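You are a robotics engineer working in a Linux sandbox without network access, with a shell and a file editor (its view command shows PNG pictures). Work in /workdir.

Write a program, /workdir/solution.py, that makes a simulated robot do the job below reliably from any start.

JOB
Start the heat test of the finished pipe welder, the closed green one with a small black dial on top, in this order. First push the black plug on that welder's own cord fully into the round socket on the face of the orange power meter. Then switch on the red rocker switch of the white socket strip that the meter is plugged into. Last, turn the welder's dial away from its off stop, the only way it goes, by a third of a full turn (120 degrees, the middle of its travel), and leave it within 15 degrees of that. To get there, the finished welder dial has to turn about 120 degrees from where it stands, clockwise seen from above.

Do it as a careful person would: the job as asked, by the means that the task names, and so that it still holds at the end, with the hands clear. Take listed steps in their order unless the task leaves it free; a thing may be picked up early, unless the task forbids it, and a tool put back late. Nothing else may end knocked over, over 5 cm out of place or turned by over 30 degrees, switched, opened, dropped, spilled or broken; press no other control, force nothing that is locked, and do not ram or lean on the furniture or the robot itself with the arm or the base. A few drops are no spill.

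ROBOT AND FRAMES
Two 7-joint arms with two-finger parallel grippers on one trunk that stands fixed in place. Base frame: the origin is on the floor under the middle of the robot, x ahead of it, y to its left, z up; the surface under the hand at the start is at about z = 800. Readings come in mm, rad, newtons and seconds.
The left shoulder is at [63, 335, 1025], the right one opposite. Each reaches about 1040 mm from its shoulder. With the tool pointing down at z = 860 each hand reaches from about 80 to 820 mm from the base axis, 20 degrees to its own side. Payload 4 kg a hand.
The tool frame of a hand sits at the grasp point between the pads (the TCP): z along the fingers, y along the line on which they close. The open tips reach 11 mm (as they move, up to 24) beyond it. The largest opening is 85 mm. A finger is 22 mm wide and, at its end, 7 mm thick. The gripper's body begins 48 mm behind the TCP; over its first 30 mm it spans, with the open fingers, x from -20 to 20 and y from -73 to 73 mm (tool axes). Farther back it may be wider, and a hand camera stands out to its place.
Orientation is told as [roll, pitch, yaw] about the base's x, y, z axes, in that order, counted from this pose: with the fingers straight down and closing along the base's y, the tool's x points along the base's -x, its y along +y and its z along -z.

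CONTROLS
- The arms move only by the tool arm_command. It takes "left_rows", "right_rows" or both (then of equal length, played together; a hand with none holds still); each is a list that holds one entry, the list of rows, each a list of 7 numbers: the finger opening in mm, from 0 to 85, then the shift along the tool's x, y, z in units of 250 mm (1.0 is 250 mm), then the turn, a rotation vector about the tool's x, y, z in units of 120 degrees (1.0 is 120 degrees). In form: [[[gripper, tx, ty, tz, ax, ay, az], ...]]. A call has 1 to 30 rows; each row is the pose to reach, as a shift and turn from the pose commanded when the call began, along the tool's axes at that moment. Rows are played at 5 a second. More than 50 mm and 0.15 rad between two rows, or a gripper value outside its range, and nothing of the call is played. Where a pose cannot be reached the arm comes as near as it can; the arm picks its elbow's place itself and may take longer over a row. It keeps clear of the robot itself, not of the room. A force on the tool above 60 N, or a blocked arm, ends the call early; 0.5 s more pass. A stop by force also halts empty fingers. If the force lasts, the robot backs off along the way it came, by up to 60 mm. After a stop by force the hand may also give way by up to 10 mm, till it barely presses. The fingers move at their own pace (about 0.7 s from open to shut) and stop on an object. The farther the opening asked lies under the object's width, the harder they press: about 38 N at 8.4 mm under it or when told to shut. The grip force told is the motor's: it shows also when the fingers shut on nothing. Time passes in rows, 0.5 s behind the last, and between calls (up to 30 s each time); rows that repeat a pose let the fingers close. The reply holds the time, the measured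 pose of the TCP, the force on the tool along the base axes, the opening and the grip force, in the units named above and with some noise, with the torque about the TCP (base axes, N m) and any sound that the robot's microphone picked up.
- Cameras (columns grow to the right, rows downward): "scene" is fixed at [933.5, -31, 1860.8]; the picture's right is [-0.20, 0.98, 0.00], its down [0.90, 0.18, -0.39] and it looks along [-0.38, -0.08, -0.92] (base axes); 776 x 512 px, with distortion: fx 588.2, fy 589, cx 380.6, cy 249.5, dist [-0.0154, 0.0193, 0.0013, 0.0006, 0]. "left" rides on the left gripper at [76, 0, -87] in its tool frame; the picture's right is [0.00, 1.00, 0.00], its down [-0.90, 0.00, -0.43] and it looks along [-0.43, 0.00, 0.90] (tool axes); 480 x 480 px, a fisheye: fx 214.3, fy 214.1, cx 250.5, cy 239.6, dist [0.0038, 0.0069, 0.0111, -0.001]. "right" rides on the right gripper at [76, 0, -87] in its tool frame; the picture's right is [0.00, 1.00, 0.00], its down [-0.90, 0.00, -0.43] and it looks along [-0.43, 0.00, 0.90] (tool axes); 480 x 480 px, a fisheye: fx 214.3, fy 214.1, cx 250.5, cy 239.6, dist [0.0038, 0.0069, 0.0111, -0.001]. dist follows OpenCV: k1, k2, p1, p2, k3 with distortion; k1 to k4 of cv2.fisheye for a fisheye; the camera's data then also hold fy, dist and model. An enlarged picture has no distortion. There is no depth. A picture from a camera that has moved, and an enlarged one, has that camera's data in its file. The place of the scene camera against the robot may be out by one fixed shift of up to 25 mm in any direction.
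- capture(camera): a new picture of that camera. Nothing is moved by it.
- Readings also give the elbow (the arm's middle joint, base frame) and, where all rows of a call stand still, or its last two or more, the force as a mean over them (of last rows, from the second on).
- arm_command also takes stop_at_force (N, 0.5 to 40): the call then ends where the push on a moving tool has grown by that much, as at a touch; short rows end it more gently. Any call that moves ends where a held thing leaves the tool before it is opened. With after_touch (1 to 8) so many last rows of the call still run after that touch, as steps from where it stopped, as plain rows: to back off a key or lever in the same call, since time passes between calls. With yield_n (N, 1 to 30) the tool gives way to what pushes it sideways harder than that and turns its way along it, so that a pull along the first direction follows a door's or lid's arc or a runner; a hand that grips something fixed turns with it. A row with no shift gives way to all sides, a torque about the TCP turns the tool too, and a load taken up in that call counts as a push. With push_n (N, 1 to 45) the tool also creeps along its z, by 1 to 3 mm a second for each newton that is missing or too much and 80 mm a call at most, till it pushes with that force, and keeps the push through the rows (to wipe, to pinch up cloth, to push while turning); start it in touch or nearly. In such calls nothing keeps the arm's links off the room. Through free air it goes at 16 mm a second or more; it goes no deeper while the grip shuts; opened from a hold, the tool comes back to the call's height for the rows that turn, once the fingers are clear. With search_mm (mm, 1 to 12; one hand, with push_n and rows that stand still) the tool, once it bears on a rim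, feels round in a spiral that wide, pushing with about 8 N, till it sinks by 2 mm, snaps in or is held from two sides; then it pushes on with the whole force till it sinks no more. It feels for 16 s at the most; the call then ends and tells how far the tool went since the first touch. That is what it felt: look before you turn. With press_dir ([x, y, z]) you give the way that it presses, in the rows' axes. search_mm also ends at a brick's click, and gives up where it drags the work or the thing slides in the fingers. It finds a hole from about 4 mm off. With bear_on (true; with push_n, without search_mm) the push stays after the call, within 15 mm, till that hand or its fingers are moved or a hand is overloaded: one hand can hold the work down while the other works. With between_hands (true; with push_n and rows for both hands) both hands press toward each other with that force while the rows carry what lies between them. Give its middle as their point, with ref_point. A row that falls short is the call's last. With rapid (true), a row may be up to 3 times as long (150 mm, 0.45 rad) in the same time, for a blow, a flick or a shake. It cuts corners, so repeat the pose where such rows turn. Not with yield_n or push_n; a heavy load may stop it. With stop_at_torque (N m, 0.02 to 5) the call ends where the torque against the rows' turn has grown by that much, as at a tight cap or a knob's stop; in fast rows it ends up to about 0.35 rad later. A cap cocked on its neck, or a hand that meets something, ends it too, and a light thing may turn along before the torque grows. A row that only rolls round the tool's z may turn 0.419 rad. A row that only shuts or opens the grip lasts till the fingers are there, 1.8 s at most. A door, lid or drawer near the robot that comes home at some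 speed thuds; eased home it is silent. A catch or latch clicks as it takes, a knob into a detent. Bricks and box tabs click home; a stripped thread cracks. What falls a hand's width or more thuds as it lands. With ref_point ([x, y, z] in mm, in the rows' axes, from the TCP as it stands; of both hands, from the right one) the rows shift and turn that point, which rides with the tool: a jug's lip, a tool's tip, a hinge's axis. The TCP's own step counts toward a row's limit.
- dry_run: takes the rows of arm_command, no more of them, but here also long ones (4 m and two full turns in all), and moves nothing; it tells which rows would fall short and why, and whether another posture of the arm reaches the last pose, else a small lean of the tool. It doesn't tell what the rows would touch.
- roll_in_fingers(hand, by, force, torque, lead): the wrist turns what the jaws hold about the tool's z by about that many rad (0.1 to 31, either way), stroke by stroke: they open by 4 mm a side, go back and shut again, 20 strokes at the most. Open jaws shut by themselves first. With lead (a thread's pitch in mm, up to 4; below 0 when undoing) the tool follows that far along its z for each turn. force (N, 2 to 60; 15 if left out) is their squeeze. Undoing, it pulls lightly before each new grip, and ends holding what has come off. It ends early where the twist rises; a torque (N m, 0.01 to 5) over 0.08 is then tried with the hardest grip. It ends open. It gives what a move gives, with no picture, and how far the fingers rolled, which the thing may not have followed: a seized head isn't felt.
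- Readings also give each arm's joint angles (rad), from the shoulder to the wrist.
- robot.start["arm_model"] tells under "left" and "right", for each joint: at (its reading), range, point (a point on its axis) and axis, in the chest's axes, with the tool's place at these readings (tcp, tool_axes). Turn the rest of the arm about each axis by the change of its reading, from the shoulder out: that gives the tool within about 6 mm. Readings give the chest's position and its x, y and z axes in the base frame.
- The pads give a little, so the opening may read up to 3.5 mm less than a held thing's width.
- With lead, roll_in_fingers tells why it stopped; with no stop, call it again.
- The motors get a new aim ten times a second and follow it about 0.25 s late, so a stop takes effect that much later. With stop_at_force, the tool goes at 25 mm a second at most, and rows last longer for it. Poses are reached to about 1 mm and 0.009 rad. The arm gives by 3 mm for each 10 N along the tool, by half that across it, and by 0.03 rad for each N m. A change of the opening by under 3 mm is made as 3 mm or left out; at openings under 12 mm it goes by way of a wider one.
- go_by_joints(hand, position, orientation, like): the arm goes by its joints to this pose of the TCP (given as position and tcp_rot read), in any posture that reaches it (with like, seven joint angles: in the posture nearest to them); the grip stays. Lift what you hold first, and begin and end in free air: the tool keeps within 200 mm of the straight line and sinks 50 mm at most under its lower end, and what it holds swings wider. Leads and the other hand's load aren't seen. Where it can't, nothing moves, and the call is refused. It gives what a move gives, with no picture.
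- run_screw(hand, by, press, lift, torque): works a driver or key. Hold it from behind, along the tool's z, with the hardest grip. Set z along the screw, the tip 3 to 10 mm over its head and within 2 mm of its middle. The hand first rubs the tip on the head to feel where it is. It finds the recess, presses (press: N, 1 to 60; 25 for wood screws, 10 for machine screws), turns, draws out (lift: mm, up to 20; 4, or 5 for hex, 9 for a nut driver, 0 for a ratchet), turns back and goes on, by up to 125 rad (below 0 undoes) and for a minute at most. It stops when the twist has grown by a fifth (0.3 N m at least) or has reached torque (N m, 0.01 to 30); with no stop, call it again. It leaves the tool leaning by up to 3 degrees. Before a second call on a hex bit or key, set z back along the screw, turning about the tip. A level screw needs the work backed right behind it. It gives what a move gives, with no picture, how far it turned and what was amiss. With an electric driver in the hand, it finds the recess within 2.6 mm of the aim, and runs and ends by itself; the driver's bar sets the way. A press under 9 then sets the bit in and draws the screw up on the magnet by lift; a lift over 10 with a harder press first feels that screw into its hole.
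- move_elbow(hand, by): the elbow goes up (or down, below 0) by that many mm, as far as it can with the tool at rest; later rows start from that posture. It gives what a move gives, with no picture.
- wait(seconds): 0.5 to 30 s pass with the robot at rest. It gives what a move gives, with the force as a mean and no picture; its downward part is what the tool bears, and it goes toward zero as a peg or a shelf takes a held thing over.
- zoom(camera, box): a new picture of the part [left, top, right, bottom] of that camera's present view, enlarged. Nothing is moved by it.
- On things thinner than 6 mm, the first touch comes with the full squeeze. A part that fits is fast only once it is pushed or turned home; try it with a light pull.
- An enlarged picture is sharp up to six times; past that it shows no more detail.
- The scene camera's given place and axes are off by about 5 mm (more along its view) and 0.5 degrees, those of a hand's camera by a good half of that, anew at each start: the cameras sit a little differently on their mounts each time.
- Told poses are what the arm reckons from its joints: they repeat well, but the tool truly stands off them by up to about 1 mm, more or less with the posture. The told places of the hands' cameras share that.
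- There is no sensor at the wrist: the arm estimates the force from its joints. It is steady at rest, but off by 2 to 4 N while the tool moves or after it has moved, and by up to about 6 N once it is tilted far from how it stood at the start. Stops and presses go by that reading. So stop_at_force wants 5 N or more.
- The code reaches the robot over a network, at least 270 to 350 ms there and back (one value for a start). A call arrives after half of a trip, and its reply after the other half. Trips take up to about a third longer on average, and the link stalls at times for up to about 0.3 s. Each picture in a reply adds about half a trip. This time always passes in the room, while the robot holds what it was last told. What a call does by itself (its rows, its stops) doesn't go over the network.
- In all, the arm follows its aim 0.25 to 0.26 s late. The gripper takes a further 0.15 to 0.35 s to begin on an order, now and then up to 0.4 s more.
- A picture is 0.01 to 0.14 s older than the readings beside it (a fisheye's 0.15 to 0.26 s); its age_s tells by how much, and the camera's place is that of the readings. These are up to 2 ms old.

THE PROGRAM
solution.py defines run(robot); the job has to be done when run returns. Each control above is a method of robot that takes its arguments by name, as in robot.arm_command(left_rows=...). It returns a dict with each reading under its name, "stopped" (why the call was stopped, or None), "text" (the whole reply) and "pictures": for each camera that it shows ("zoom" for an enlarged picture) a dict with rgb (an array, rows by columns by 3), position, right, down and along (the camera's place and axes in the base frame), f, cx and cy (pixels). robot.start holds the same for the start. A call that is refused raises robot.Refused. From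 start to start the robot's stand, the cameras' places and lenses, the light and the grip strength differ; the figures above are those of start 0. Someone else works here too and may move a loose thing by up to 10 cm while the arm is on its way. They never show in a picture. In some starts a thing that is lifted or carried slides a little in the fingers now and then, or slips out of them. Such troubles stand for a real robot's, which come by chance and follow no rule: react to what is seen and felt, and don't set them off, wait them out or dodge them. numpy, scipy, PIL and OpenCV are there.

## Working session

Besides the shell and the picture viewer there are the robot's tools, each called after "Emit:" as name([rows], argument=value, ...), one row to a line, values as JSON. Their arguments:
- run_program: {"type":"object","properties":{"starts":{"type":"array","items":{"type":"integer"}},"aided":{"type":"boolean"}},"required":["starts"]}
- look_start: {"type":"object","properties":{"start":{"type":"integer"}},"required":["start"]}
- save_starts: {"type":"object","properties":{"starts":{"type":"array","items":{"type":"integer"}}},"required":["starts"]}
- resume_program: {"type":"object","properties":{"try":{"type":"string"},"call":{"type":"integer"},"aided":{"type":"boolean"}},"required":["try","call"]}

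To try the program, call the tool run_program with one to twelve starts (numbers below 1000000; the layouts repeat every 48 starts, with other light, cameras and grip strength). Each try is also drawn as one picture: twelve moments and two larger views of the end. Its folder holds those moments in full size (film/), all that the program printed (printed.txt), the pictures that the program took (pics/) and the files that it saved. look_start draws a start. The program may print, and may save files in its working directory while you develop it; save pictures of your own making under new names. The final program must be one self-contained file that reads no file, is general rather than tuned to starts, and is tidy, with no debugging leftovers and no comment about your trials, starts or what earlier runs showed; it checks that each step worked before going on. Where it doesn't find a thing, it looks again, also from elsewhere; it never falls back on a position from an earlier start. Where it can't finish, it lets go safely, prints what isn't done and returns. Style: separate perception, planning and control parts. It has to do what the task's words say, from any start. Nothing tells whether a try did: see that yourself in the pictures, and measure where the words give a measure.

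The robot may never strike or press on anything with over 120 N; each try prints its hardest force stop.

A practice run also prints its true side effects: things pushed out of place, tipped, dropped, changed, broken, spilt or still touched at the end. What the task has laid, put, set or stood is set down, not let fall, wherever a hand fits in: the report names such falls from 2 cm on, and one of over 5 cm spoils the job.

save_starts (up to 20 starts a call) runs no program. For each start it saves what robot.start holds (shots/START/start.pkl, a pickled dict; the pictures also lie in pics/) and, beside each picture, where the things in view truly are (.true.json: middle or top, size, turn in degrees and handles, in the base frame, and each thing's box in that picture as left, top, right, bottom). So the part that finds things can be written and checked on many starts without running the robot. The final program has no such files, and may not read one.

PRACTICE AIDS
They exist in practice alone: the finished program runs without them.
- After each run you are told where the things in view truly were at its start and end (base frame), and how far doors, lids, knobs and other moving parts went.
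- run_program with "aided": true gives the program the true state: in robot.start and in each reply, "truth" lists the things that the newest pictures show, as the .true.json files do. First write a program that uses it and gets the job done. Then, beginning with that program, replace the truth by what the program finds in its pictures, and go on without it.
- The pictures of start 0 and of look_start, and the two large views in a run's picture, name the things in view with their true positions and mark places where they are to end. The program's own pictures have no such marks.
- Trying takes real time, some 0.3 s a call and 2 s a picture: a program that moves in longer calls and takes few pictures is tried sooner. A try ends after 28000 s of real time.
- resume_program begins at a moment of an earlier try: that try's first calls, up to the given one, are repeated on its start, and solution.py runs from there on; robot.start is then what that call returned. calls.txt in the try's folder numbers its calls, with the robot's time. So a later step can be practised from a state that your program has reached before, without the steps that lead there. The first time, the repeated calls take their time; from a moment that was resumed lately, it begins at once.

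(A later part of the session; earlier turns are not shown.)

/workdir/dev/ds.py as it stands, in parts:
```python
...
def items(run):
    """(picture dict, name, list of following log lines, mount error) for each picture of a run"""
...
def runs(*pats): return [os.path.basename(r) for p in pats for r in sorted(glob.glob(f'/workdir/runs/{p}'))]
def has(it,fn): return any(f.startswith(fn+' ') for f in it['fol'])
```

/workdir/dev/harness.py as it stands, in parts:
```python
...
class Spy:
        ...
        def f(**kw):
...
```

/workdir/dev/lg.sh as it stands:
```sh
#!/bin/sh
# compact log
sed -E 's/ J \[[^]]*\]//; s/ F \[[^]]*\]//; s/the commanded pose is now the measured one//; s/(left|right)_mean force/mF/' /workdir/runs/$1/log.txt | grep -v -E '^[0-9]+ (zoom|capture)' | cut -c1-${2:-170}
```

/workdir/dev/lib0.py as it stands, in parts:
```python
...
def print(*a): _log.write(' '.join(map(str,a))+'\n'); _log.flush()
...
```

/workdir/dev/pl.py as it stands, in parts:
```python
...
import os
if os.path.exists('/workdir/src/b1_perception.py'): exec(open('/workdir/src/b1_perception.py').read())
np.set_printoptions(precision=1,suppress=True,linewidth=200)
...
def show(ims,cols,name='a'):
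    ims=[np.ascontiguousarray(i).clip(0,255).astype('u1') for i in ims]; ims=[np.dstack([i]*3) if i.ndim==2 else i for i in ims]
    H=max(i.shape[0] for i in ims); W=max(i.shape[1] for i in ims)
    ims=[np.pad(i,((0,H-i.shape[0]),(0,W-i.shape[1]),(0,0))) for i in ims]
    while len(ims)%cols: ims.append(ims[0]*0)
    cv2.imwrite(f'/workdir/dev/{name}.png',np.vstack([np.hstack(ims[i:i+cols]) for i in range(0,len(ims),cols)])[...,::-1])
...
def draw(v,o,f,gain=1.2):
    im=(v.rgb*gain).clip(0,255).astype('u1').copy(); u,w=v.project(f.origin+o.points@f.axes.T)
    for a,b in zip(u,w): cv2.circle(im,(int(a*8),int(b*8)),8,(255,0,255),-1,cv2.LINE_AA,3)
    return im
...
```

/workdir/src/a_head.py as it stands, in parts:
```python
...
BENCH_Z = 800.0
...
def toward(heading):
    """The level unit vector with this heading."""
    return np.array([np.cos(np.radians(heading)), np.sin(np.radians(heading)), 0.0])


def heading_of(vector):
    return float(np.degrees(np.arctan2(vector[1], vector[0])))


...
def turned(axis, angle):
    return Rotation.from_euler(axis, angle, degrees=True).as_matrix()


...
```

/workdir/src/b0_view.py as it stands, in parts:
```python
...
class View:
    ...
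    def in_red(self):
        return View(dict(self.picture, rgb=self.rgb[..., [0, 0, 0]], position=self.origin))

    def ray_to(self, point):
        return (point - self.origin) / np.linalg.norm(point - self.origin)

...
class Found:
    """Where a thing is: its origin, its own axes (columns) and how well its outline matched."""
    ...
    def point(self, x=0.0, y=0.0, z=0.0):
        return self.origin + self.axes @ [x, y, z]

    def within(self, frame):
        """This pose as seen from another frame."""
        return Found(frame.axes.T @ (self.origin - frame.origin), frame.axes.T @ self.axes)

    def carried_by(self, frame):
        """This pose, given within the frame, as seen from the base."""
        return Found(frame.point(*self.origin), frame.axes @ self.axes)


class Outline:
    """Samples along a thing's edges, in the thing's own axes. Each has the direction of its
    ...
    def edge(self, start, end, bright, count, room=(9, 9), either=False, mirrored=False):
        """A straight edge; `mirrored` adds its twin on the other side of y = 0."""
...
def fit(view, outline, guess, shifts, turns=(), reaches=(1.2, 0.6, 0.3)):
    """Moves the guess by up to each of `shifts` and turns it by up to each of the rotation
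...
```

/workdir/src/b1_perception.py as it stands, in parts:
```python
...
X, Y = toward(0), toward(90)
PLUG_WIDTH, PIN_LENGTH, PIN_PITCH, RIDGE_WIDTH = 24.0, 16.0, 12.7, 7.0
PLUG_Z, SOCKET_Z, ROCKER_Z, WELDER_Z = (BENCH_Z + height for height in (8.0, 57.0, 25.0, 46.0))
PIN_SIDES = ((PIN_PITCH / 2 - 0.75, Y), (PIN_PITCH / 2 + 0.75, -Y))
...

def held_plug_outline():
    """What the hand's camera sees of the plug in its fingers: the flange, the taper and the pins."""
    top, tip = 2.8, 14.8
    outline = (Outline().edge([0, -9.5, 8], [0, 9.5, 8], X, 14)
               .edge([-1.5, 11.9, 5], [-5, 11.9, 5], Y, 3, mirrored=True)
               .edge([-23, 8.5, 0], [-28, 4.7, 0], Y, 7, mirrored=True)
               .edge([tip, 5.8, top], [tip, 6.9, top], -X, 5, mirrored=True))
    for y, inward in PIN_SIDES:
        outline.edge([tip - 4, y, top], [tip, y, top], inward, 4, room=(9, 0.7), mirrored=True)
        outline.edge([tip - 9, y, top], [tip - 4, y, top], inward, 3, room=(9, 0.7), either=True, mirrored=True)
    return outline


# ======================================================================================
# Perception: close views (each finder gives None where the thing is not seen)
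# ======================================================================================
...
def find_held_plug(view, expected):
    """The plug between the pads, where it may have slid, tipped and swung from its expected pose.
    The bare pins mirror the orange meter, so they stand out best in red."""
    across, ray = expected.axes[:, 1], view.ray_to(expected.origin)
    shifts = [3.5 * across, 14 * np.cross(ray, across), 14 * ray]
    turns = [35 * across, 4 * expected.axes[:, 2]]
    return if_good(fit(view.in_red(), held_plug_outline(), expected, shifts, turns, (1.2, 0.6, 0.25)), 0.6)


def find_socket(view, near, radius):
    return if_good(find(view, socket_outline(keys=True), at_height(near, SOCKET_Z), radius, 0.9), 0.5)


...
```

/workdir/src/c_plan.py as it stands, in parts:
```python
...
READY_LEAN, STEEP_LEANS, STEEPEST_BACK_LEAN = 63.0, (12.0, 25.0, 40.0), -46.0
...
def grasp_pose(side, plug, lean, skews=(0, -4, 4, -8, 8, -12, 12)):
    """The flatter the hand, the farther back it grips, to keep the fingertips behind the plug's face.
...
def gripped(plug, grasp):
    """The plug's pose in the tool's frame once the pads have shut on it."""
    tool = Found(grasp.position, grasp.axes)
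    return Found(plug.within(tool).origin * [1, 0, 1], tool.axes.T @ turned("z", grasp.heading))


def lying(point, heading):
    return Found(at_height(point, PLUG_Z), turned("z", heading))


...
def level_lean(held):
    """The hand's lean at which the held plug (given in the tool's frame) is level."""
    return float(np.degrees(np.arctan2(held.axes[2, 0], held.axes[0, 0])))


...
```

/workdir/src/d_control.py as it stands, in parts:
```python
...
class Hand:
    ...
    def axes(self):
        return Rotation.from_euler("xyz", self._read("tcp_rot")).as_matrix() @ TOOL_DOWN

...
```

```bash
cd /workdir && dev/lg.sh 025_start33 190
```

```text
1 right 21 t 4.9 [449.6, -417.9, 1109.2] w 85.2   
2 right 7 t 7.2 [479.7, -500.3, 1079.9] w 85.2   
3 left 21 t 12.4 [487.4, 281.2, 1164.1] w 85.2   
4 left 7 t 14.7 [529.6, 320.4, 1160.3] w 85.2   
   find_socket [560.6 285.7 857. ] h -66.2 score 0.93 
   find_rocker [675.4 293.4 825. ] h 17.2 score 0.68 
>> search_plug
9 left 8 t 20.9 [479.6, 499.8, 1080.7] w 85.2   
10 right 8 t 23.4 [529.5, -319.8, 1159.8] w 85.2   
   find_pointer [ 714.6 -440.2  857. ] h 114.9 score 0.80 
   find_welder [ 713.3 -437.8  846. ] h -0.7 score 0.67 
   find_plug [ 748.8 -316.6  808. ] h 0.0 score 0.82 
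>> is_other_plug
<< is_other_plug False
   ready_place [ 684.8 -204.6  808. ] h 5.0 score 0.00 
   lies_ready False
   steep_grip ('right', 12.0)
>> look_over
15 right 9 t 32.7 [693.4, -316.1, 957.9] w 50.4   
   find_fingers [ 691.  -316.6  959.4] h 0.1 score 0.56 
   find_plug [ 749.2 -315.2  808. ] h -0.1 score 0.82 
>> grasp
18 right 3 t 36.6 [732.1, -315.6, 861.1] w 50.4   PLUG rel [-6.2 -0.5 53. ] tilt 90 pitch 78
   find_plug [ 748.3 -314.7  808. ] h -0.2 score 0.68 
20 right 4 t 39.9 [730.3, -315.2, 826.3] w 49.9 {'stop_at_force': 10}  PLUG rel [ 2.8 -0.2 19.3] tilt 90 pitch 78
21 right 1 t 41.7 [731.0, -314.4, 827.2] w 24.0  ['mF: [0.49, -0.6, -1.69]'] PLUG rel [ 1.9  0.6 20. ] tilt 90 pitch 78
<< grasp True
>> lay_down
22 right 9 t 44.4 [668.0, -206.1, 862.5] w 24.0   PLUG rel [ 2.6  0.4 21.5] tilt 104 pitch 92
23 right 4 t 47.0 [667.8, -206.1, 832.2] w 24.0 {'stop_at_force': 8} ["stopped in row 4 (right hand): the force on the tool changed by as much as was asked; the commanded pose now lies on th
24 right 1 t 48.5 [667.3, -206.0, 831.8] w 44.9  ['mF: [0.29, -0.17, -1.02]'] PLUG rel [ 4.5 -0.1 25.3] tilt 90 pitch 78
25 right 3 t 50.1 [667.1, -206.0, 932.3] w 44.9   
   find_plug [ 687.9 -200.6  808. ] h 20.3 score 0.82 
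   lies_ready True
27 right 12 t 54.8 [480.4, -500.1, 1080.7] w 44.9   
>> look_over
28 left 22 t 60.7 [616.9, -225.5, 951.1] w 50.4   
   find_fingers [ 619.8 -227.8  949.2] h 16.2 score 0.62 
   find_plug [ 689.3 -202.2  808. ] h 20.4 score 0.74 
>> grasp
31 left 3 t 64.3 [657.0, -212.3, 855.0] w 50.4   PLUG rel [-32.3  -2.6  40.2] tilt 90 pitch 27
   find_plug [ 688.6 -202.1  808. ] h 20.6 score 0.75 
33 left 4 t 67.7 [655.5, -212.6, 820.9] w 50.4 {'stop_at_force': 10}  PLUG rel [-1.2 -2.8 26. ] tilt 90 pitch 27
34 left 1 t 69.4 [655.2, -213.1, 821.2] w 24.7  ['mF: [1.87, -2.35, -4.59]'] PLUG rel [-1.  -1.1 27. ] tilt 90 pitch 27
<< grasp True
>> bring_plug
35 left 30 t 76.3 [707.1, 151.8, 1019.8] w 24.7   PLUG rel [-0.9 -1.8 26.7] tilt 51 pitch 28
36 left 14 t 79.9 [555.8, 299.4, 953.1] w 24.0   PLUG rel [-1.4 -0.2 26.7] tilt 5 pitch 32
   find_socket [558.7 291.6 857. ] h -66.3 score 0.95 
<< bring_plug True
>> line_up
38 left 3 t 83.0 [553.0, 305.1, 922.8] w 24.0 {'stop_at_force': 12}  PLUG rel [-1.3 -0.3 26.3] tilt 5 pitch 32
   refind_socket [558.5 291.5 856.6] h -66.2 score 0.86 
   find_held_plug [556.2 296.1 886.4] h 139.2 score 0.82 tilt 5.2
41 left 1 t 88.0 [552.8, 303.1, 923.7] w 24.0 {'stop_at_force': 12}  PLUG rel [-1.4  0.4 26.3] tilt 1 pitch 32
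   refind_socket [557.9 291.9 856.6] h -65.9 score 0.95 
   find_held_plug [557.7 293.5 887.5] h 116.8 score 0.67 tilt 9.3
44 left 2 t 92.8 [548.0, 310.0, 920.8] w 24.0 {'stop_at_force': 12}  PLUG rel [-2.  -0.6 26.5] tilt 9 pitch 50
   refind_socket [558.2 291.9 856.3] h -65.8 score 0.92 
   find_held_plug None
47 left 1 t 97.1 [552.7, 303.4, 921.6] w 24.0 {'stop_at_force': 12}  PLUG rel [-1.7 -0.  26.1] tilt 9 pitch 50
   refind_socket [558.2 292.1 856.2] h -66.0 score 0.93 
   find_held_plug [557.3 294.7 888.6] h 120.6 score 0.60 tilt 12.9
50 left 1 t 101.2 [548.9, 309.3, 919.3] w 24.0 {'stop_at_force': 12}  PLUG rel [-1.7 -0.4 26.7] tilt 14 pitch 60
   refind_socket [558.1 291.8 855.5] h -65.8 score 0.90 
   find_held_plug None
53 left 1 t 104.9 [551.8, 303.1, 917.9] w 24.0 {'stop_at_force': 12}  PLUG rel [-1.9 -0.2 26.3] tilt 14 pitch 60
   refind_socket [557.8 292.2 855.9] h -66.0 score 0.90 
   find_held_plug None
<< line_up False
>> line_up
56 left 1 t 108.3 [551.9, 302.9, 918.6] w 24.0 {'stop_at_force': 12}  PLUG rel [-1.2 -0.2 26.7] tilt 14 pitch 60
   refind_socket [557.9 291.8 855.6] h -66.0 score 0.90 
   find_held_plug None
59 left 1 t 111.7 [551.8, 301.5, 918.7] w 24.0 {'stop_at_force': 12}  PLUG rel [-1.   0.1 26.5] tilt 14 pitch 60
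   refind_socket [558.1 291.9 855.7] h -65.8 score 0.90 
   find_held_plug None
62 left 1 t 115.2 [550.7, 305.6, 918.2] w 24.0 {'stop_at_force': 12}  PLUG rel [-1.4  0.1 26.3] tilt 14 pitch 60
   refind_socket [557.7 292.1 855.6] h -65.9 score 0.90 
   find_held_plug None
65 left 1 t 118.7 [553.6, 297.3, 918.5] w 24.0 {'stop_at_force': 12}  PLUG rel [-1.1  0.2 26.3] tilt 14 pitch 60
   refind_socket [558.1 291.8 855.5] h -65.9 score 0.90 
   find_held_plug None
68 left 1 t 122.2 [548.7, 309.5, 918.6] w 24.0 {'stop_at_force': 12}  PLUG rel [-1.   0.  26.5] tilt 14 pitch 60
   refind_socket [558.1 291.9 855.6] h -65.9 score 0.90 
   find_held_plug None
71 left 1 t 125.8 [552.3, 302.2, 918.1] w 24.0 {'stop_at_force': 12}  PLUG rel [-1.9  0.3 26.7] tilt 14 pitch 60
   refind_socket [558.  292.2 855.5] h -65.9 score 0.90 
   find_held_plug None
<< line_up False
>> line_up
74 left 1 t 129.5 [551.0, 303.7, 918.6] w 24.0 {'stop_at_force': 12}  PLUG rel [-1.2 -0.1 26.5] tilt 14 pitch 60
   refind_socket [558. 292. 856.] h -65.9 score 0.90 
   find_held_plug None
77 left 1 t 132.9 [552.3, 300.9, 918.1] w 24.0 {'stop_at_force': 12}  PLUG rel [-1.7  0.3 26.5] tilt 14 pitch 60
   refind_socket [558.1 292.  855.8] h -65.9 score 0.90 
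   find_held_plug None
80 left 1 t 136.3 [551.3, 305.6, 919.4] w 24.0 {'stop_at_force': 12}  PLUG rel [-1.3  0.3 26.6] tilt 14 pitch 60
   refind_socket [557.9 291.9 855.5] h -65.9 score 0.90 
   find_held_plug None
83 left 1 t 140.0 [554.1, 297.5, 918.1] w 24.0 {'stop_at_force': 12}  PLUG rel [-1.5 -0.2 26. ] tilt 14 pitch 60
   refind_socket [557.9 291.7 855.5] h -66.1 score 0.91 
   find_held_plug None
86 left 1 t 143.8 [548.2, 309.8, 918.3] w 24.0 {'stop_at_force': 12}  PLUG rel [-1.2 -0.2 26.3] tilt 14 pitch 60
   refind_socket [557.9 292.1 855.7] h -65.9 score 0.90 
   find_held_plug None
89 left 1 t 147.3 [552.0, 302.6, 918.4] w 24.0 {'stop_at_force': 12}  PLUG rel [-1.3 -0.3 26.3] tilt 14 pitch 60
   refind_socket [558.  292.  855.7] h -66.0 score 0.90 
   find_held_plug None
<< line_up False
>> lay_down
92 left 30 t 156.6 [763.2, -50.6, 993.1] w 24.0   PLUG rel [-0.1 -0.6 26.6] tilt 70 pitch 36
93 left 12 t 159.9 [654.5, -205.6, 884.7] w 24.0   PLUG rel [-0.9 -0.4 27.5] tilt 68 pitch 32
94 left 6 t 163.5 [655.4, -205.6, 835.1] w 24.0 {'stop_at_force': 8} ["stopped in row 6 (left hand): the force on the tool changed by as much as was asked; the commanded pose now lies on the
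95 left 1 t 164.9 [654.4, -205.5, 834.9] w 44.9  ['mF: [1.59, -1.5, -2.26]'] PLUG rel [10.3 -0.2 31. ] tilt 67 pitch 31
96 left 3 t 166.4 [653.7, -204.5, 934.6] w 44.9   
   find_plug None
98 left 17 t 172.2 [529.6, 319.6, 1161.5] w 44.9   
   find_socket [561.3 288.7 857. ] h -66.2 score 0.92 
>> search_plug
101 left 8 t 176.4 [479.8, 499.0, 1079.7] w 44.9   
102 right 8 t 178.9 [529.5, -319.4, 1159.9] w 44.9   
   find_pointer [ 715.8 -438.9  857. ] h 115.1 score 0.80 
   find_welder [ 714.5 -436.5  846. ] h -0.8 score 0.70 
   find_plug None
   find_plug None
   find_plug None
   find_plug None
   find_plug None
   find_plug None
   find_plug None
   find_plug None
   find_plug [587.7  68.7 808. ] h 105.8 score 0.60 
>> is_other_plug
<< is_other_plug True
   find_plug None
   find_plug None
   find_plug None
   find_plug None
   find_plug None
120 right 8 t 207.3 [480.7, -500.7, 1079.0] w 44.9   
121 left 8 t 209.8 [530.7, 320.0, 1160.2] w 44.9   
123 left 8 t 213.6 [480.2, 499.8, 1079.5] w 44.9   
124 right 13 t 217.2 [598.9, -79.4, 1121.3] w 44.9   
   find_plug [782.5 576.8 808. ] h 106.2 score 0.51 
>> is_other_plug
<< is_other_plug False
   lies_ready False
>> clear_hands
127 left 1 t 221.2 [480.1, 500.1, 1079.5] w 44.9  ['mF: [0.37, -0.33, 0.04]'] 
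128 left 21 t 227.1 [377.6, 230.5, 1155.4] w 84.7   
129 left 7 t 229.4 [344.6, 150.9, 1178.4] w 84.7   
130 right 1 t 230.4 [599.0, -79.9, 1121.4] w 44.9  ['mF: [0.06, -0.17, -0.9]'] 
131 right 21 t 236.1 [404.4, -130.2, 1185.2] w 84.7   
132 right 7 t 238.3 [347.8, -144.8, 1205.4] w 84.7   
```

View /workdir/runs/025_start33/film.png

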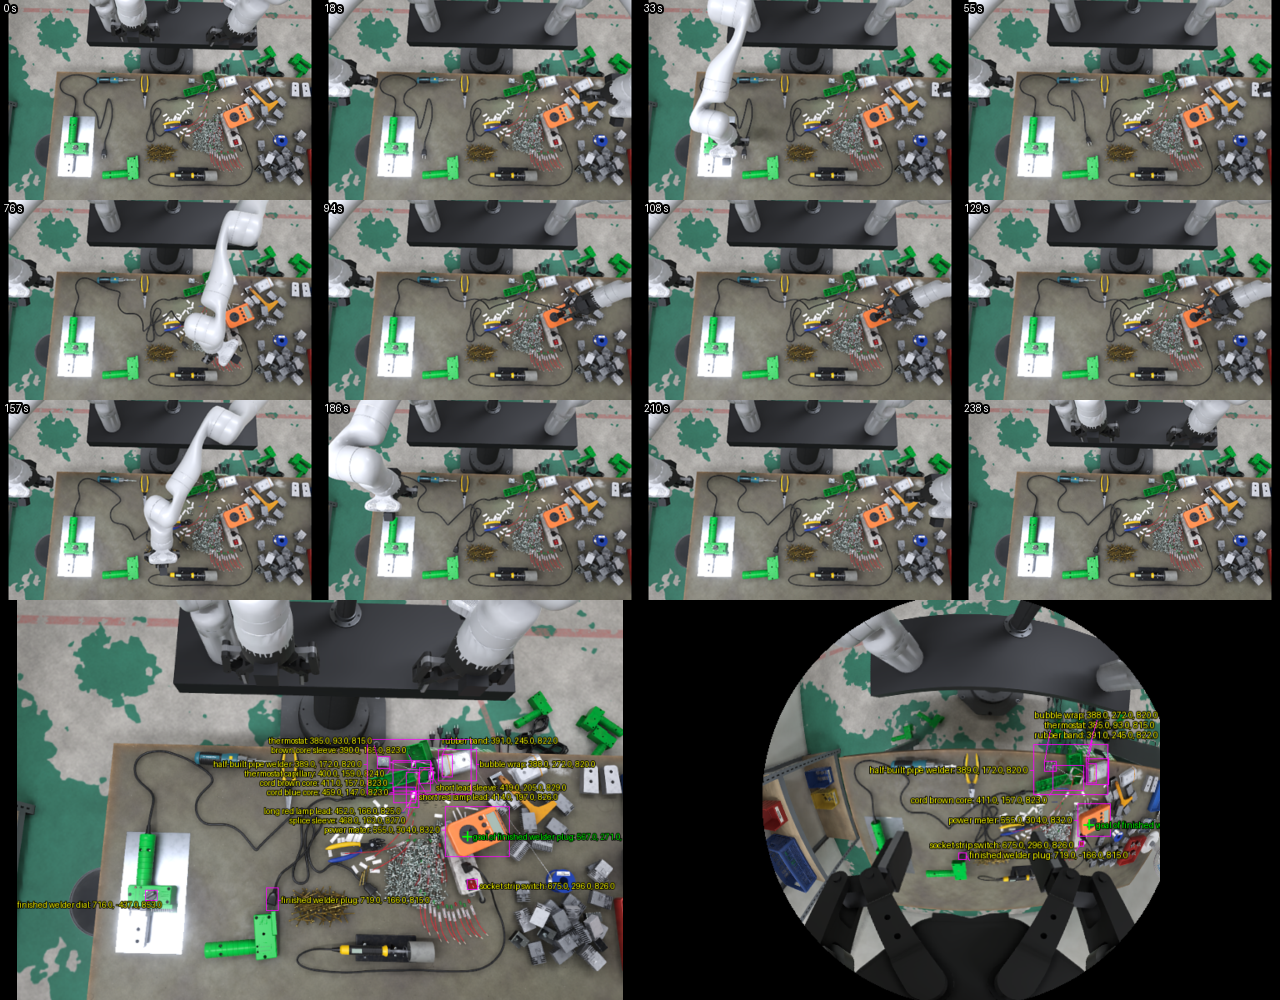

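```bash
cd /workdir && cat dev/t_held6.py; cat > dev/t_h9.py <<'E'
exec(open('/workdir/dev/ds.py').read())
ims=[]
for it in items('025_start33'):
    if has(it,'find_held_plug'):
        print(it['name'],it['fol']); ims.append(it['view']().rgb*1.3)
show(ims[:6],3)
E
python dev/t_h9.py | head -8
```

```text
exec(open('/workdir/dev/ds.py').read())
from multiprocessing import Pool
its=[it for r in runs('023*') for it in items(r)]
def nominal():
    p=lying(np.array([650,-200,0]),10); return gripped(p,grasp_pose('left',p,READY_LEAN,skews=(0,)))
if_good=lambda f,l:f
if len(sys.argv)>1: exec(open(sys.argv[1]).read())
def one(k):
    it=its[k]; v=it['view'](); t0=time.time(); f=find_held_plug(v,nominal().carried_by(it['frame'])); t=it['truth']['finished welder plug']
    w=f.within(it['frame']); pitch=90-level_lean(w); y=it['frame'].axes[:,1]; lean=np.degrees(np.arctan2(it['frame'].axes[:,2]@toward(heading_of(y)+90),-it['frame'].axes[2,2]))
    return dict(k=k,run=it['run'],tag=it['name'].split('_',2)[2],sc=f.score,pitch=pitch,tp=t['tilt']-lean if it['fresh'] else np.nan,tip=w.point(16),yaw=np.degrees(w.axes[1,0]),dt=time.time()-t0,f=f)
with Pool(2) as P: R=P.map(one,[k for k,it in enumerate(its) if 'held' in it['name']])
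pickle.dump([(r['k'],r['f'].origin,r['f'].axes) for r in R],open('/tmp/fits.pkl','wb'))
print([r['tag'] for r in R[:7]],np.mean([r['dt'] for r in R]))
for run in sorted({r['run'] for r in R}):
    S=[r for r in R if r['run']==run]
    print(run,'sc',[int(100*r['sc']) for r in S],'pitch',np.array([r['pitch'] for r in S]),'true',np.round([r['tp'] for r in S]),'yaw',np.array([r['yaw'] for r in S]))
    print('      tip x',np.array([r['tip'][0] for r in S]),'z',np.array([r['tip'][2] for r in S]))
p040_left_ ['find_held_plug [556.2 296.1 886.4] h 139.2 score 0.82 tilt 5.2']
p043_left_ ['find_held_plug [557.7 293.5 887.5] h 116.8 score 0.67 tilt 9.3']
p046_left_ ['find_held_plug None']
p049_left_ ['find_held_plug [557.3 294.7 888.6] h 120.6 score 0.60 tilt 12.9']
p052_left_ ['find_held_plug None']
p055_left_ ['find_held_plug None']
p058_left_ ['find_held_plug None']
p061_left_ ['find_held_plug None']
```

View /workdir/dev/a.png

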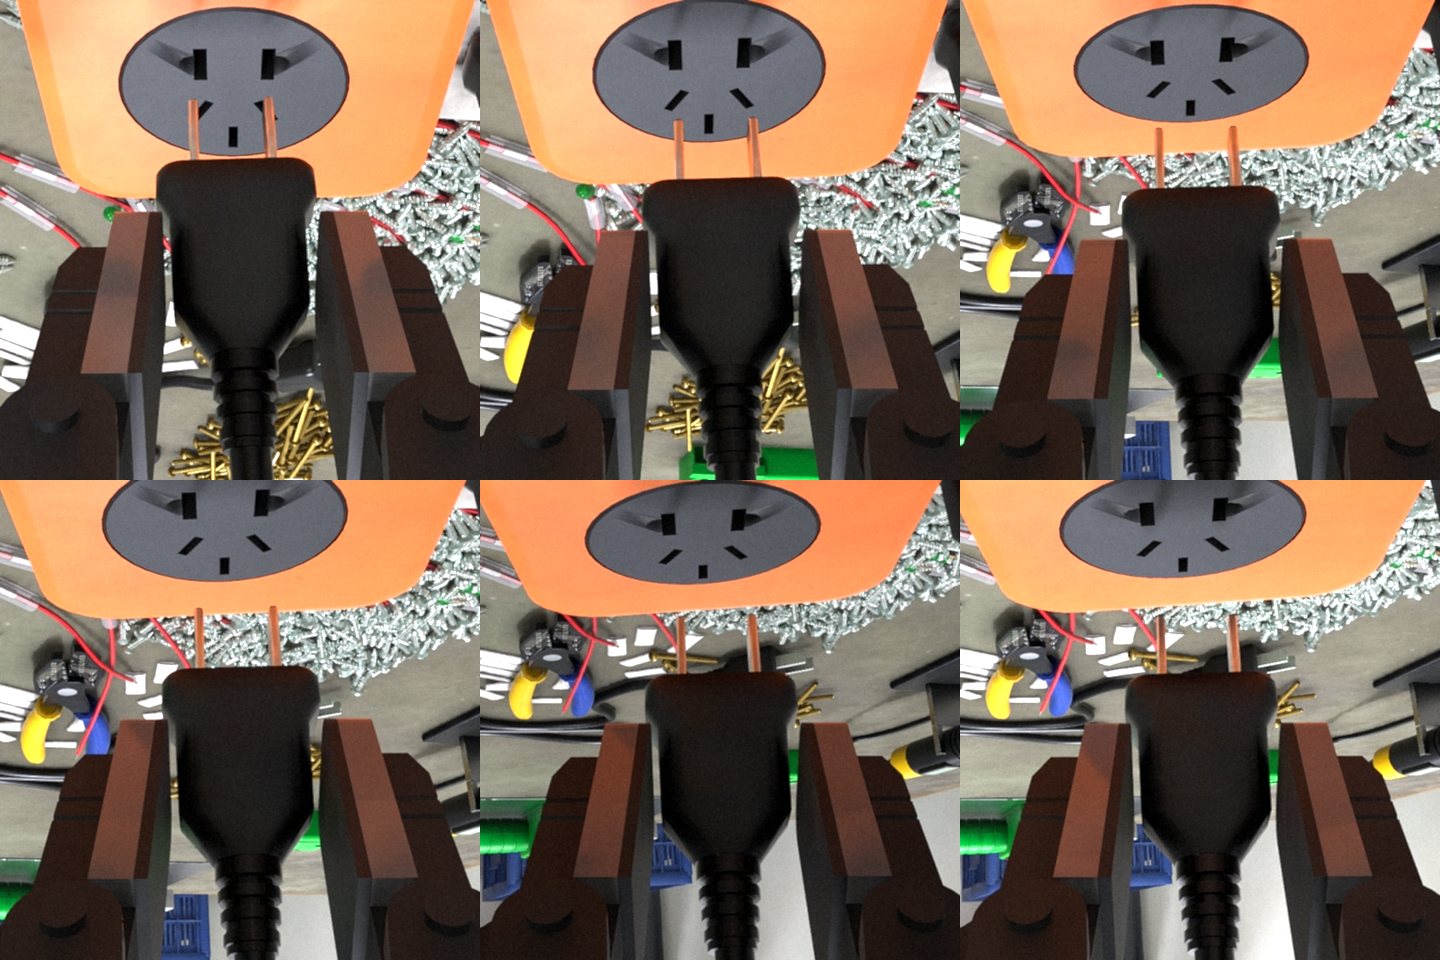

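```bash
cd /workdir && cat dev/x_held.py; cat > dev/t_h10.py <<'E'
exec(open('/workdir/dev/ds.py').read())
from multiprocessing import Pool
its=[it for r in runs('023*','025*','024*') for it in items(r)]
def nominal():
    p=lying(np.array([650,-200,0]),10); return gripped(p,grasp_pose('left',p,READY_LEAN,skews=(0,)))
if_good=lambda f,l:f
if len(sys.argv)>1: exec(open(sys.argv[1]).read())
def one(k):
    it=its[k]; v=it['view'](); f=find_held_plug(v,nominal().carried_by(it['frame'])); t=it['truth']['finished welder plug']
    w=f.within(it['frame']); pitch=90-level_lean(w); y=it['frame'].axes[:,1]; lean=np.degrees(np.arctan2(it['frame'].axes[:,2]@toward(heading_of(y)+90),-it['frame'].axes[2,2]))
    m=it['truth']['power meter']; S=Found(np.array(m['centre'])+[5.3,-15.3,25],turned('z',-66.5)); tip=f.point(16); r=v.ray_to(tip); hit=tip+r*(857-tip[2])/r[2]
    return dict(k=k,run=it['run'],tag=it['name'].split('_',2)[2],sc=f.score,pitch=pitch,tp=t['tilt']-lean if it['fresh'] else np.nan,tip=w.point(16),hit=(S.axes.T@(hit-S.origin))[0],h=tip[2]-857,lean=lean,ang=np.degrees(np.arccos(-r[2])))
K=[k for k,it in enumerate(its) if 'held' in it['name'] or (has(it,'find_held_plug') and not(it['run']=='025_start33' and int(it['name'][1:4])>53))]
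with Pool(2) as P: R=P.map(one,K)
for run in sorted({r['run'] for r in R}):
    S=[r for r in R if r['run']==run]
    print(run,' | '.join(f"hit {r['hit']:.0f} h {r['h']:.0f} sc {100*r['sc']:.0f} p {r['pitch']:.0f}/{r['tp']:.0f}" for r in S))
print([(round(r['lean']),round(r['ang'])) for r in R[:7]])
E
python dev/t_h10.py
```

```text
def _collect(self):
    hand=self.holder; spy=self.link.robot
    for height,ahead in ((15,5),(15,0),(20,12),(25,8),(12,3),(30,15),(45,25)):
        hand.move(pins_pose(self.held,self.socket,height,ahead),step=15,stop_at_force=12)
        if not self.holds_plug(): break
        spy.tag=f'held{height}_{ahead}'; hand.look(self.held.carried_by(hand.frame).point(-6),36)
        if height<=15: spy.tag=f'sock{height}_{ahead}'; hand.look(self.socket.point(z=5),32)
    raise KeyboardInterrupt
HeatTest.line_up=_collect
HeatTest.search_rocker=lambda s:None
HeatTest.clear_hands=lambda s:None
_run2=run
def run(robot):
    try: _run2(robot)
    except KeyboardInterrupt: pass
023_start20 hit 8 h 15 sc 78 p 27/28 | hit 13 h 16 sc 79 p 27/28 | hit -0 h 20 sc 65 p 41/28 | hit 14 h 24 sc 65 p 34/28 | hit 5 h 11 sc 78 p 27/28 | hit 15 h 30 sc 63 p 32/28 | hit 26 h 44 sc 54 p 29/28
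023_start21 hit 3 h 15 sc 74 p 38/37 | hit 4 h 18 sc 55 p 47/37 | hit 2 h 20 sc 74 p 38/37 | hit 14 h 26 sc 75 p 37/37 | hit 2 h 12 sc 81 p 38/37 | hit 17 h 31 sc 65 p 27/37 | hit 26 h 45 sc 58 p 30/nan
023_start23 hit 11 h 15 sc 79 p 27/30 | hit 15 h 15 sc 81 p 27/30 | hit 10 h 20 sc 74 p 28/29 | hit 19 h 25 sc 69 p 27/29 | hit 8 h 13 sc 78 p 27/29 | hit 15 h 30 sc 58 p 36/30 | hit 27 h 44 sc 60 p 29/nan
023_start24 hit 6 h 15 sc 78 p 28/32 | hit 11 h 16 sc 84 p 28/31 | hit 4 h 19 sc 76 p 29/31 | hit 15 h 24 sc 76 p 28/31 | hit 2 h 11 sc 80 p 28/31 | hit 13 h 29 sc 71 p 29/31 | hit 27 h 46 sc 57 p 19/nan
023_start27 hit 6 h 16 sc 81 p 28/28 | hit 10 h 15 sc 83 p 27/28 | hit 3 h 19 sc 79 p 29/28 | hit 11 h 25 sc 64 p 37/nan | hit 3 h 12 sc 82 p 28/28 | hit 14 h 30 sc 66 p 28/nan | hit 22 h 44 sc 55 p 32/nan
023_start28 hit 9 h 15 sc 85 p 27/27 | hit 13 h 15 sc 85 p 27/27 | hit 10 h 21 sc 79 p 27/27 | hit 18 h 25 sc 74 p 27/28 | hit 7 h 12 sc 84 p 27/27 | hit 17 h 30 sc 70 p 28/27 | hit 27 h 44 sc 55 p 28/27
023_start29 hit 9 h 14 sc 81 p 27/29 | hit 13 h 15 sc 82 p 27/29 | hit 10 h 20 sc 75 p 28/29 | hit 17 h 24 sc 66 p 28/29 | hit 7 h 12 sc 79 p 27/30 | hit 26 h 32 sc 62 p 17/30 | hit 23 h 43 sc 60 p 35/nan
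023_start30 hit 9 h 13 sc 77 p 27/28 | hit 12 h 13 sc 79 p 28/28 | hit 6 h 18 sc 73 p 29/nan | hit 18 h 23 sc 67 p 28/nan | hit 5 h 11 sc 74 p 27/28 | hit 16 h 28 sc 66 p 29/nan | hit 29 h 43 sc 53 p 23/nan
024_start0 hit 8 h 13 sc 75 p 27/33 | hit 13 h 13 sc 76 p 28/29
024_start3 hit 14 h 15 sc 86 p 27/28 | hit 17 h 16 sc 82 p 27/28
025_start20 hit 14 h 16 sc 79 p 27/27 | hit 17 h 15 sc 66 p 27/28
025_start24 hit 10 h 15 sc 86 p 28/31 | hit 13 h 14 sc 86 p 28/27
025_start25 hit 14 h 16 sc 84 p 27/27 | hit 16 h 16 sc 80 p 27/28
025_start31 hit 11 h 16 sc 85 p 31/31 | hit 19 h 16 sc 77 p 30/32
025_start32 hit 8 h 13 sc 78 p 31/31 | hit 16 h 14 sc 74 p 35/32 | hit 15 h 15 sc 66 p 38/39
025_start33 hit 7 h 14 sc 82 p 32/32 | hit 13 h 15 sc 67 p 41/32 | hit 23 h 15 sc 59 p 38/50 | hit 21 h 16 sc 60 p 54/50 | hit 65 h 22 sc 47 p 13/60
025_start34 hit 13 h 15 sc 83 p 30/31 | hit 19 h 15 sc 73 p 30/31
025_start35 hit 12 h 14 sc 90 p 27/28
[(-27, 52), (-27, 52), (-27, 50), (-27, 51), (-27, 52), (-27, 51), (-27, 52)]
```

```bash
cd /workdir && cat > dev/t_h11.py <<'E'
exec(open('/workdir/dev/ds.py').read())
def nominal():
    p=lying(np.array([650,-200,0]),10); return gripped(p,grasp_pose('left',p,READY_LEAN,skews=(0,)))
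if_good=lambda f,l:f
ims=[]
for run,ks in (('025_start33',(0,1)),('023_start20',(0,2)),('023_start21',(0,1)),('025_start32',(0,1))):
    its=[it for it in items(run) if 'held' in it['name'] or has(it,'find_held_plug')]
    a,b=its[ks[0]],its[ks[1]]
    w=find_held_plug(a['view'](),nominal().carried_by(a['frame'])).within(a['frame'])
    v=b['view'](); e=w.carried_by(b['frame']); ac,ray=e.axes[:,1],v.ray_to(e.origin)
    loc=fit(v.in_red(),held_plug_outline(),e,[1*ac,1*np.cross(ray,ac),1*ray],[2*ac],(0.6,0.25))
    g=find_held_plug(v,nominal().carried_by(b['frame']))
    print(run,'local',round(loc.score,2),90-level_lean(loc.within(b['frame'])),'global',round(g.score,2),90-level_lean(g.within(b['frame'])),loc.within(b['frame']).origin,g.within(b['frame']).origin)
    ims+=[draw(v,held_plug_outline(),loc),draw(v,held_plug_outline(),g)]
show(ims,4)
E
python dev/t_h11.py
```

```text
025_start33 local 0.77 30.935816172944854 global 0.67 40.702466773101996 [ 8.5 -0.8 36.3] [ 9.7 -0.9 36.5]
023_start20 local 0.73 28.487476346545378 global 0.65 41.02281572844087 [ 7.2 -0.1 35.7] [ 9.2 -0.2 35.1]
023_start21 local 0.74 36.83172431137501 global 0.55 46.834546020846915 [ 8.2 -0.1 34.4] [10.8 -0.3 32.2]
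025_start32 local 0.66 32.986488201602754 global 0.74 35.34556371550524 [ 9.5  0.2 36.1] [ 9.1  0.3 37.2]
```

View /workdir/dev/a.png

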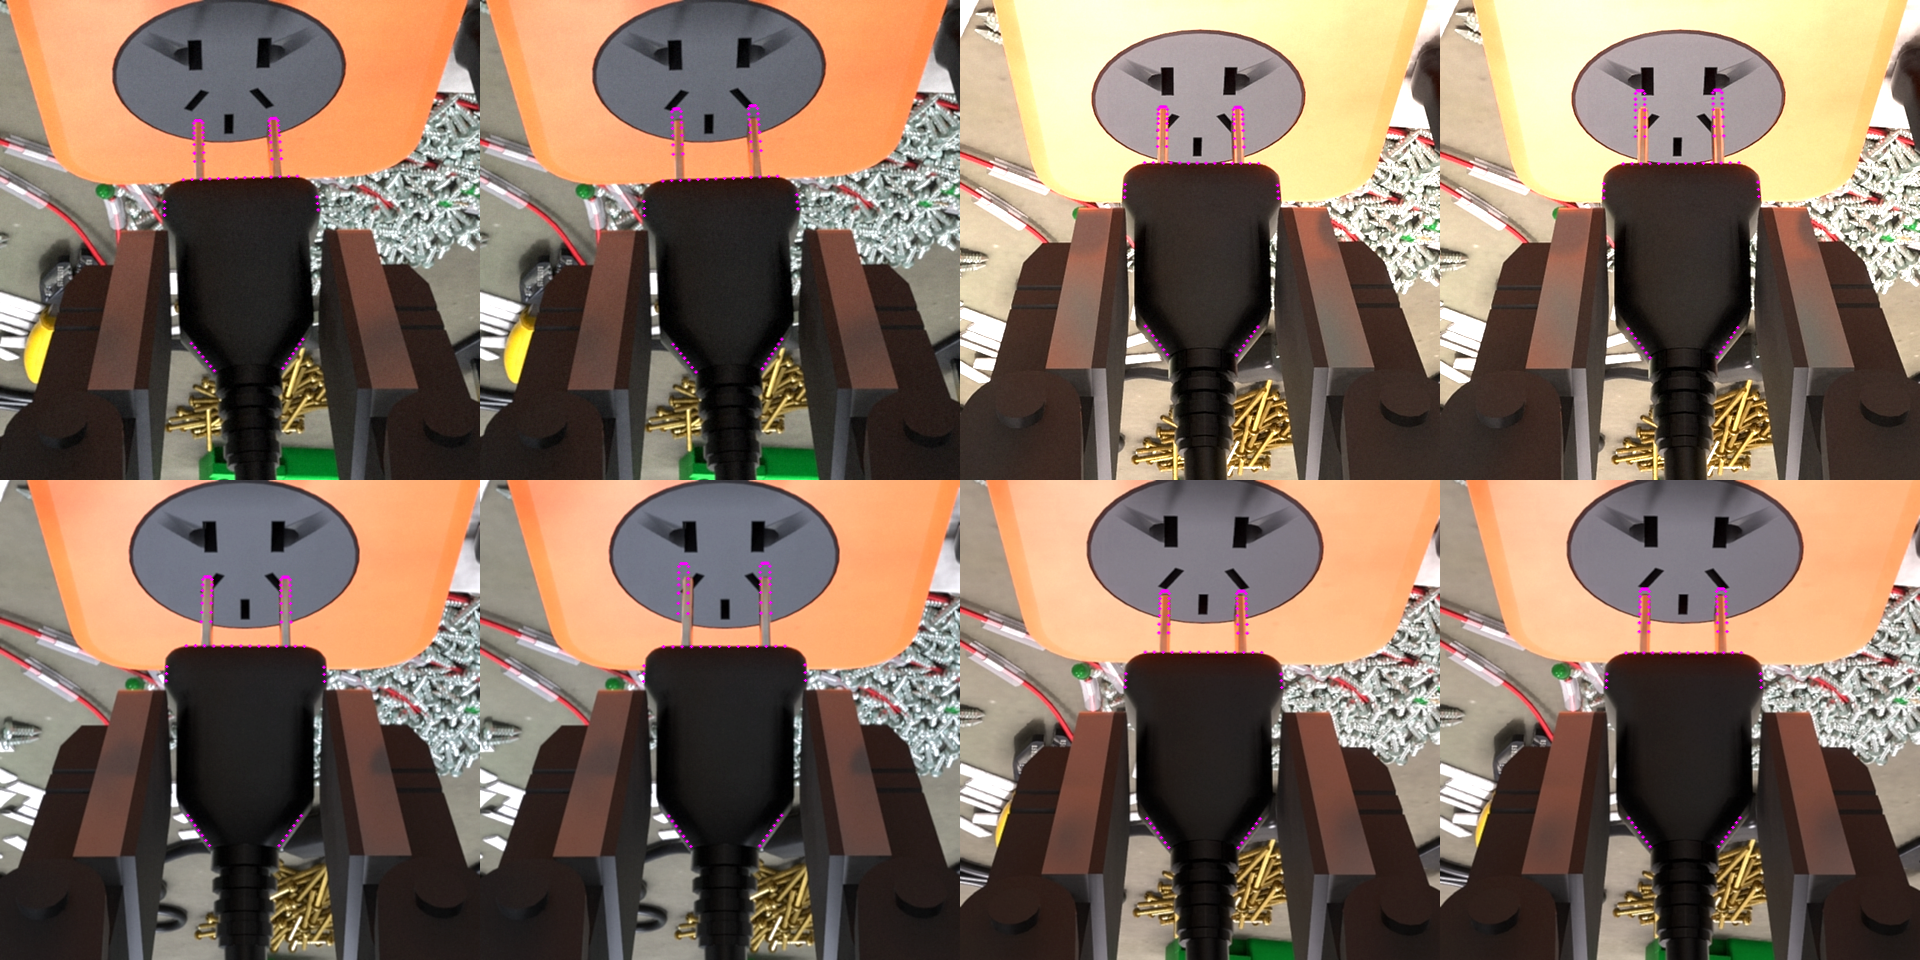

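```bash
cd /workdir && python - <<'E'
p='src/b1_perception.py'; s=open(p).read()
a=s.index('def held_plug_outline'); b=s.index('# =====',a)
s=s[:a]+'''def held_plug_outline():
    """What the hand's camera sees of the plug in its fingers: the flange, the taper and the pins.
    The origin is on the edge of the face that is nearer to the camera."""
    top, tip = 2.8 - PLUG_RISE, 14.8
    outline = (Outline().edge([0, -9.5, 0], [0, 9.5, 0], X, 14)
               .edge([-1.5, 11.9, -3], [-5, 11.9, -3], Y, 3, mirrored=True)
               .edge([-23, 8.5, -PLUG_RISE], [-28, 4.7, -PLUG_RISE], Y, 7, mirrored=True)
               .edge([tip, 5.8, top], [tip, 6.9, top], -X, 5, mirrored=True))
    for y, inward in PIN_SIDES:
        outline.edge([tip - 4, y, top], [tip, y, top], inward, 4, room=(9, 0.7), mirrored=True)
        outline.edge([tip - 9, y, top], [tip - 4, y, top], inward, 3, room=(9, 0.7), either=True, mirrored=True)
    return outline


'''+s[b:]
a=s.index('    across, ray = expected.axes[:, 1]'); b=s.index('def find_socket')
s=s[:a]+'''    view, plug = view.in_red(), Found(expected.point(z=PLUG_RISE), expected.axes)
    across, flat, ray = expected.axes[:, 1], expected.axes[:, 2], view.ray_to(expected.origin)
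    for side, along, depth, tip, swing, reaches in ((3.5, 14, 14, 35, 4, (1.2, 0.6)), (0.4, 0.4, 2, 22, 1.5, (0.4, 0.25))):
        plug = fit(view, held_plug_outline(), plug, [side * across, along * np.cross(ray, across), depth * ray],
                   [tip * across, swing * flat], reaches)
    return if_good(replace(plug, origin=plug.point(z=-PLUG_RISE)), 0.6)


'''+s[b:]
s=s.replace("PLUG_WIDTH, PIN_LENGTH, PIN_PITCH, RIDGE_WIDTH = 24.0, 16.0, 12.7, 7.0\nPLUG_Z, SOCKET_Z, ROCKER_Z, WELDER_Z = (BENCH_Z + height for height in (8.0, 57.0, 25.0, 46.0))","PLUG_WIDTH, PLUG_RISE, PIN_LENGTH, PIN_PITCH, RIDGE_WIDTH = 24.0, 8.0, 16.0, 12.7, 7.0\nPLUG_Z, SOCKET_Z, ROCKER_Z, WELDER_Z = (BENCH_Z + height for height in (PLUG_RISE, 57.0, 25.0, 46.0))")
open(p,'w').write(s)
E
time python dev/t_h10.py
```

```text
023_start20 hit 8 h 15 sc 77 p 27/28 | hit 13 h 16 sc 78 p 27/28 | hit 6 h 20 sc 73 p 28/28 | hit 17 h 25 sc 65 p 27/28 | hit 5 h 11 sc 78 p 27/28 | hit 14 h 30 sc 63 p 32/28 | hit 26 h 44 sc 54 p 29/28
023_start21 hit 3 h 15 sc 74 p 38/37 | hit 9 h 16 sc 74 p 37/37 | hit 2 h 20 sc 74 p 38/37 | hit 14 h 26 sc 75 p 37/37 | hit 2 h 12 sc 80 p 38/37 | hit 11 h 30 sc 68 p 37/37 | hit 26 h 45 sc 57 p 30/nan
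023_start23 hit 11 h 15 sc 79 p 27/30 | hit 15 h 15 sc 81 p 27/30 | hit 10 h 20 sc 74 p 28/29 | hit 19 h 25 sc 68 p 27/29 | hit 8 h 11 sc 79 p 27/29 | hit 29 h 35 sc 55 p 13/30 | hit 27 h 44 sc 59 p 29/nan
023_start24 hit 6 h 15 sc 78 p 28/32 | hit 11 h 14 sc 85 p 28/31 | hit 4 h 19 sc 75 p 29/31 | hit 15 h 24 sc 75 p 28/31 | hit 2 h 11 sc 79 p 28/31 | hit 13 h 29 sc 70 p 29/31 | hit 26 h 47 sc 57 p 20/nan
023_start27 hit 6 h 16 sc 81 p 28/28 | hit 10 h 15 sc 82 p 27/28 | hit 3 h 19 sc 78 p 29/28 | hit 15 h 25 sc 69 p 28/nan | hit 3 h 12 sc 81 p 28/28 | hit 14 h 30 sc 66 p 28/nan | hit 21 h 44 sc 54 p 33/nan
023_start28 hit 9 h 15 sc 85 p 27/27 | hit 13 h 15 sc 85 p 27/27 | hit 10 h 21 sc 78 p 27/27 | hit 18 h 25 sc 74 p 27/28 | hit 7 h 12 sc 83 p 27/27 | hit 17 h 30 sc 70 p 28/27 | hit 27 h 44 sc 54 p 28/27
023_start29 hit 9 h 14 sc 81 p 27/29 | hit 13 h 15 sc 82 p 27/29 | hit 10 h 20 sc 75 p 28/29 | hit 17 h 24 sc 66 p 28/29 | hit 7 h 12 sc 78 p 27/30 | hit 26 h 32 sc 61 p 17/30 | hit 23 h 43 sc 60 p 35/nan
023_start30 hit 9 h 13 sc 77 p 27/28 | hit 12 h 13 sc 79 p 28/28 | hit 6 h 18 sc 72 p 29/nan | hit 18 h 23 sc 66 p 28/nan | hit 5 h 10 sc 75 p 28/28 | hit 16 h 28 sc 66 p 29/nan | hit 27 h 42 sc 52 p 26/nan
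024_start0 hit 8 h 14 sc 75 p 27/33 | hit 13 h 12 sc 81 p 28/29
024_start3 hit 14 h 15 sc 86 p 27/28 | hit 17 h 16 sc 82 p 27/28
025_start20 hit 14 h 16 sc 78 p 27/27 | hit 17 h 15 sc 66 p 27/28
025_start24 hit 10 h 15 sc 86 p 28/31 | hit 13 h 14 sc 86 p 28/27
025_start25 hit 14 h 16 sc 83 p 27/27 | hit 16 h 16 sc 79 p 27/28
025_start31 hit 11 h 16 sc 85 p 31/31 | hit 19 h 16 sc 77 p 31/32
025_start32 hit 8 h 13 sc 77 p 31/31 | hit 16 h 14 sc 74 p 35/32 | hit 19 h 16 sc 69 p 31/39
025_start33 hit 7 h 14 sc 81 p 32/32 | hit 18 h 15 sc 76 p 31/32 | hit 23 h 15 sc 58 p 38/50 | hit 21 h 16 sc 60 p 54/50 | hit 66 h 22 sc 47 p 12/60
025_start34 hit 13 h 15 sc 82 p 30/31 | hit 19 h 15 sc 73 p 30/31
025_start35 hit 12 h 14 sc 90 p 27/28
[(-27, 52), (-27, 52), (-27, 52), (-27, 52), (-27, 52), (-27, 51), (-27, 52)]
real	1m22.156s
user	2m14.496s
sys	0m24.254s
```

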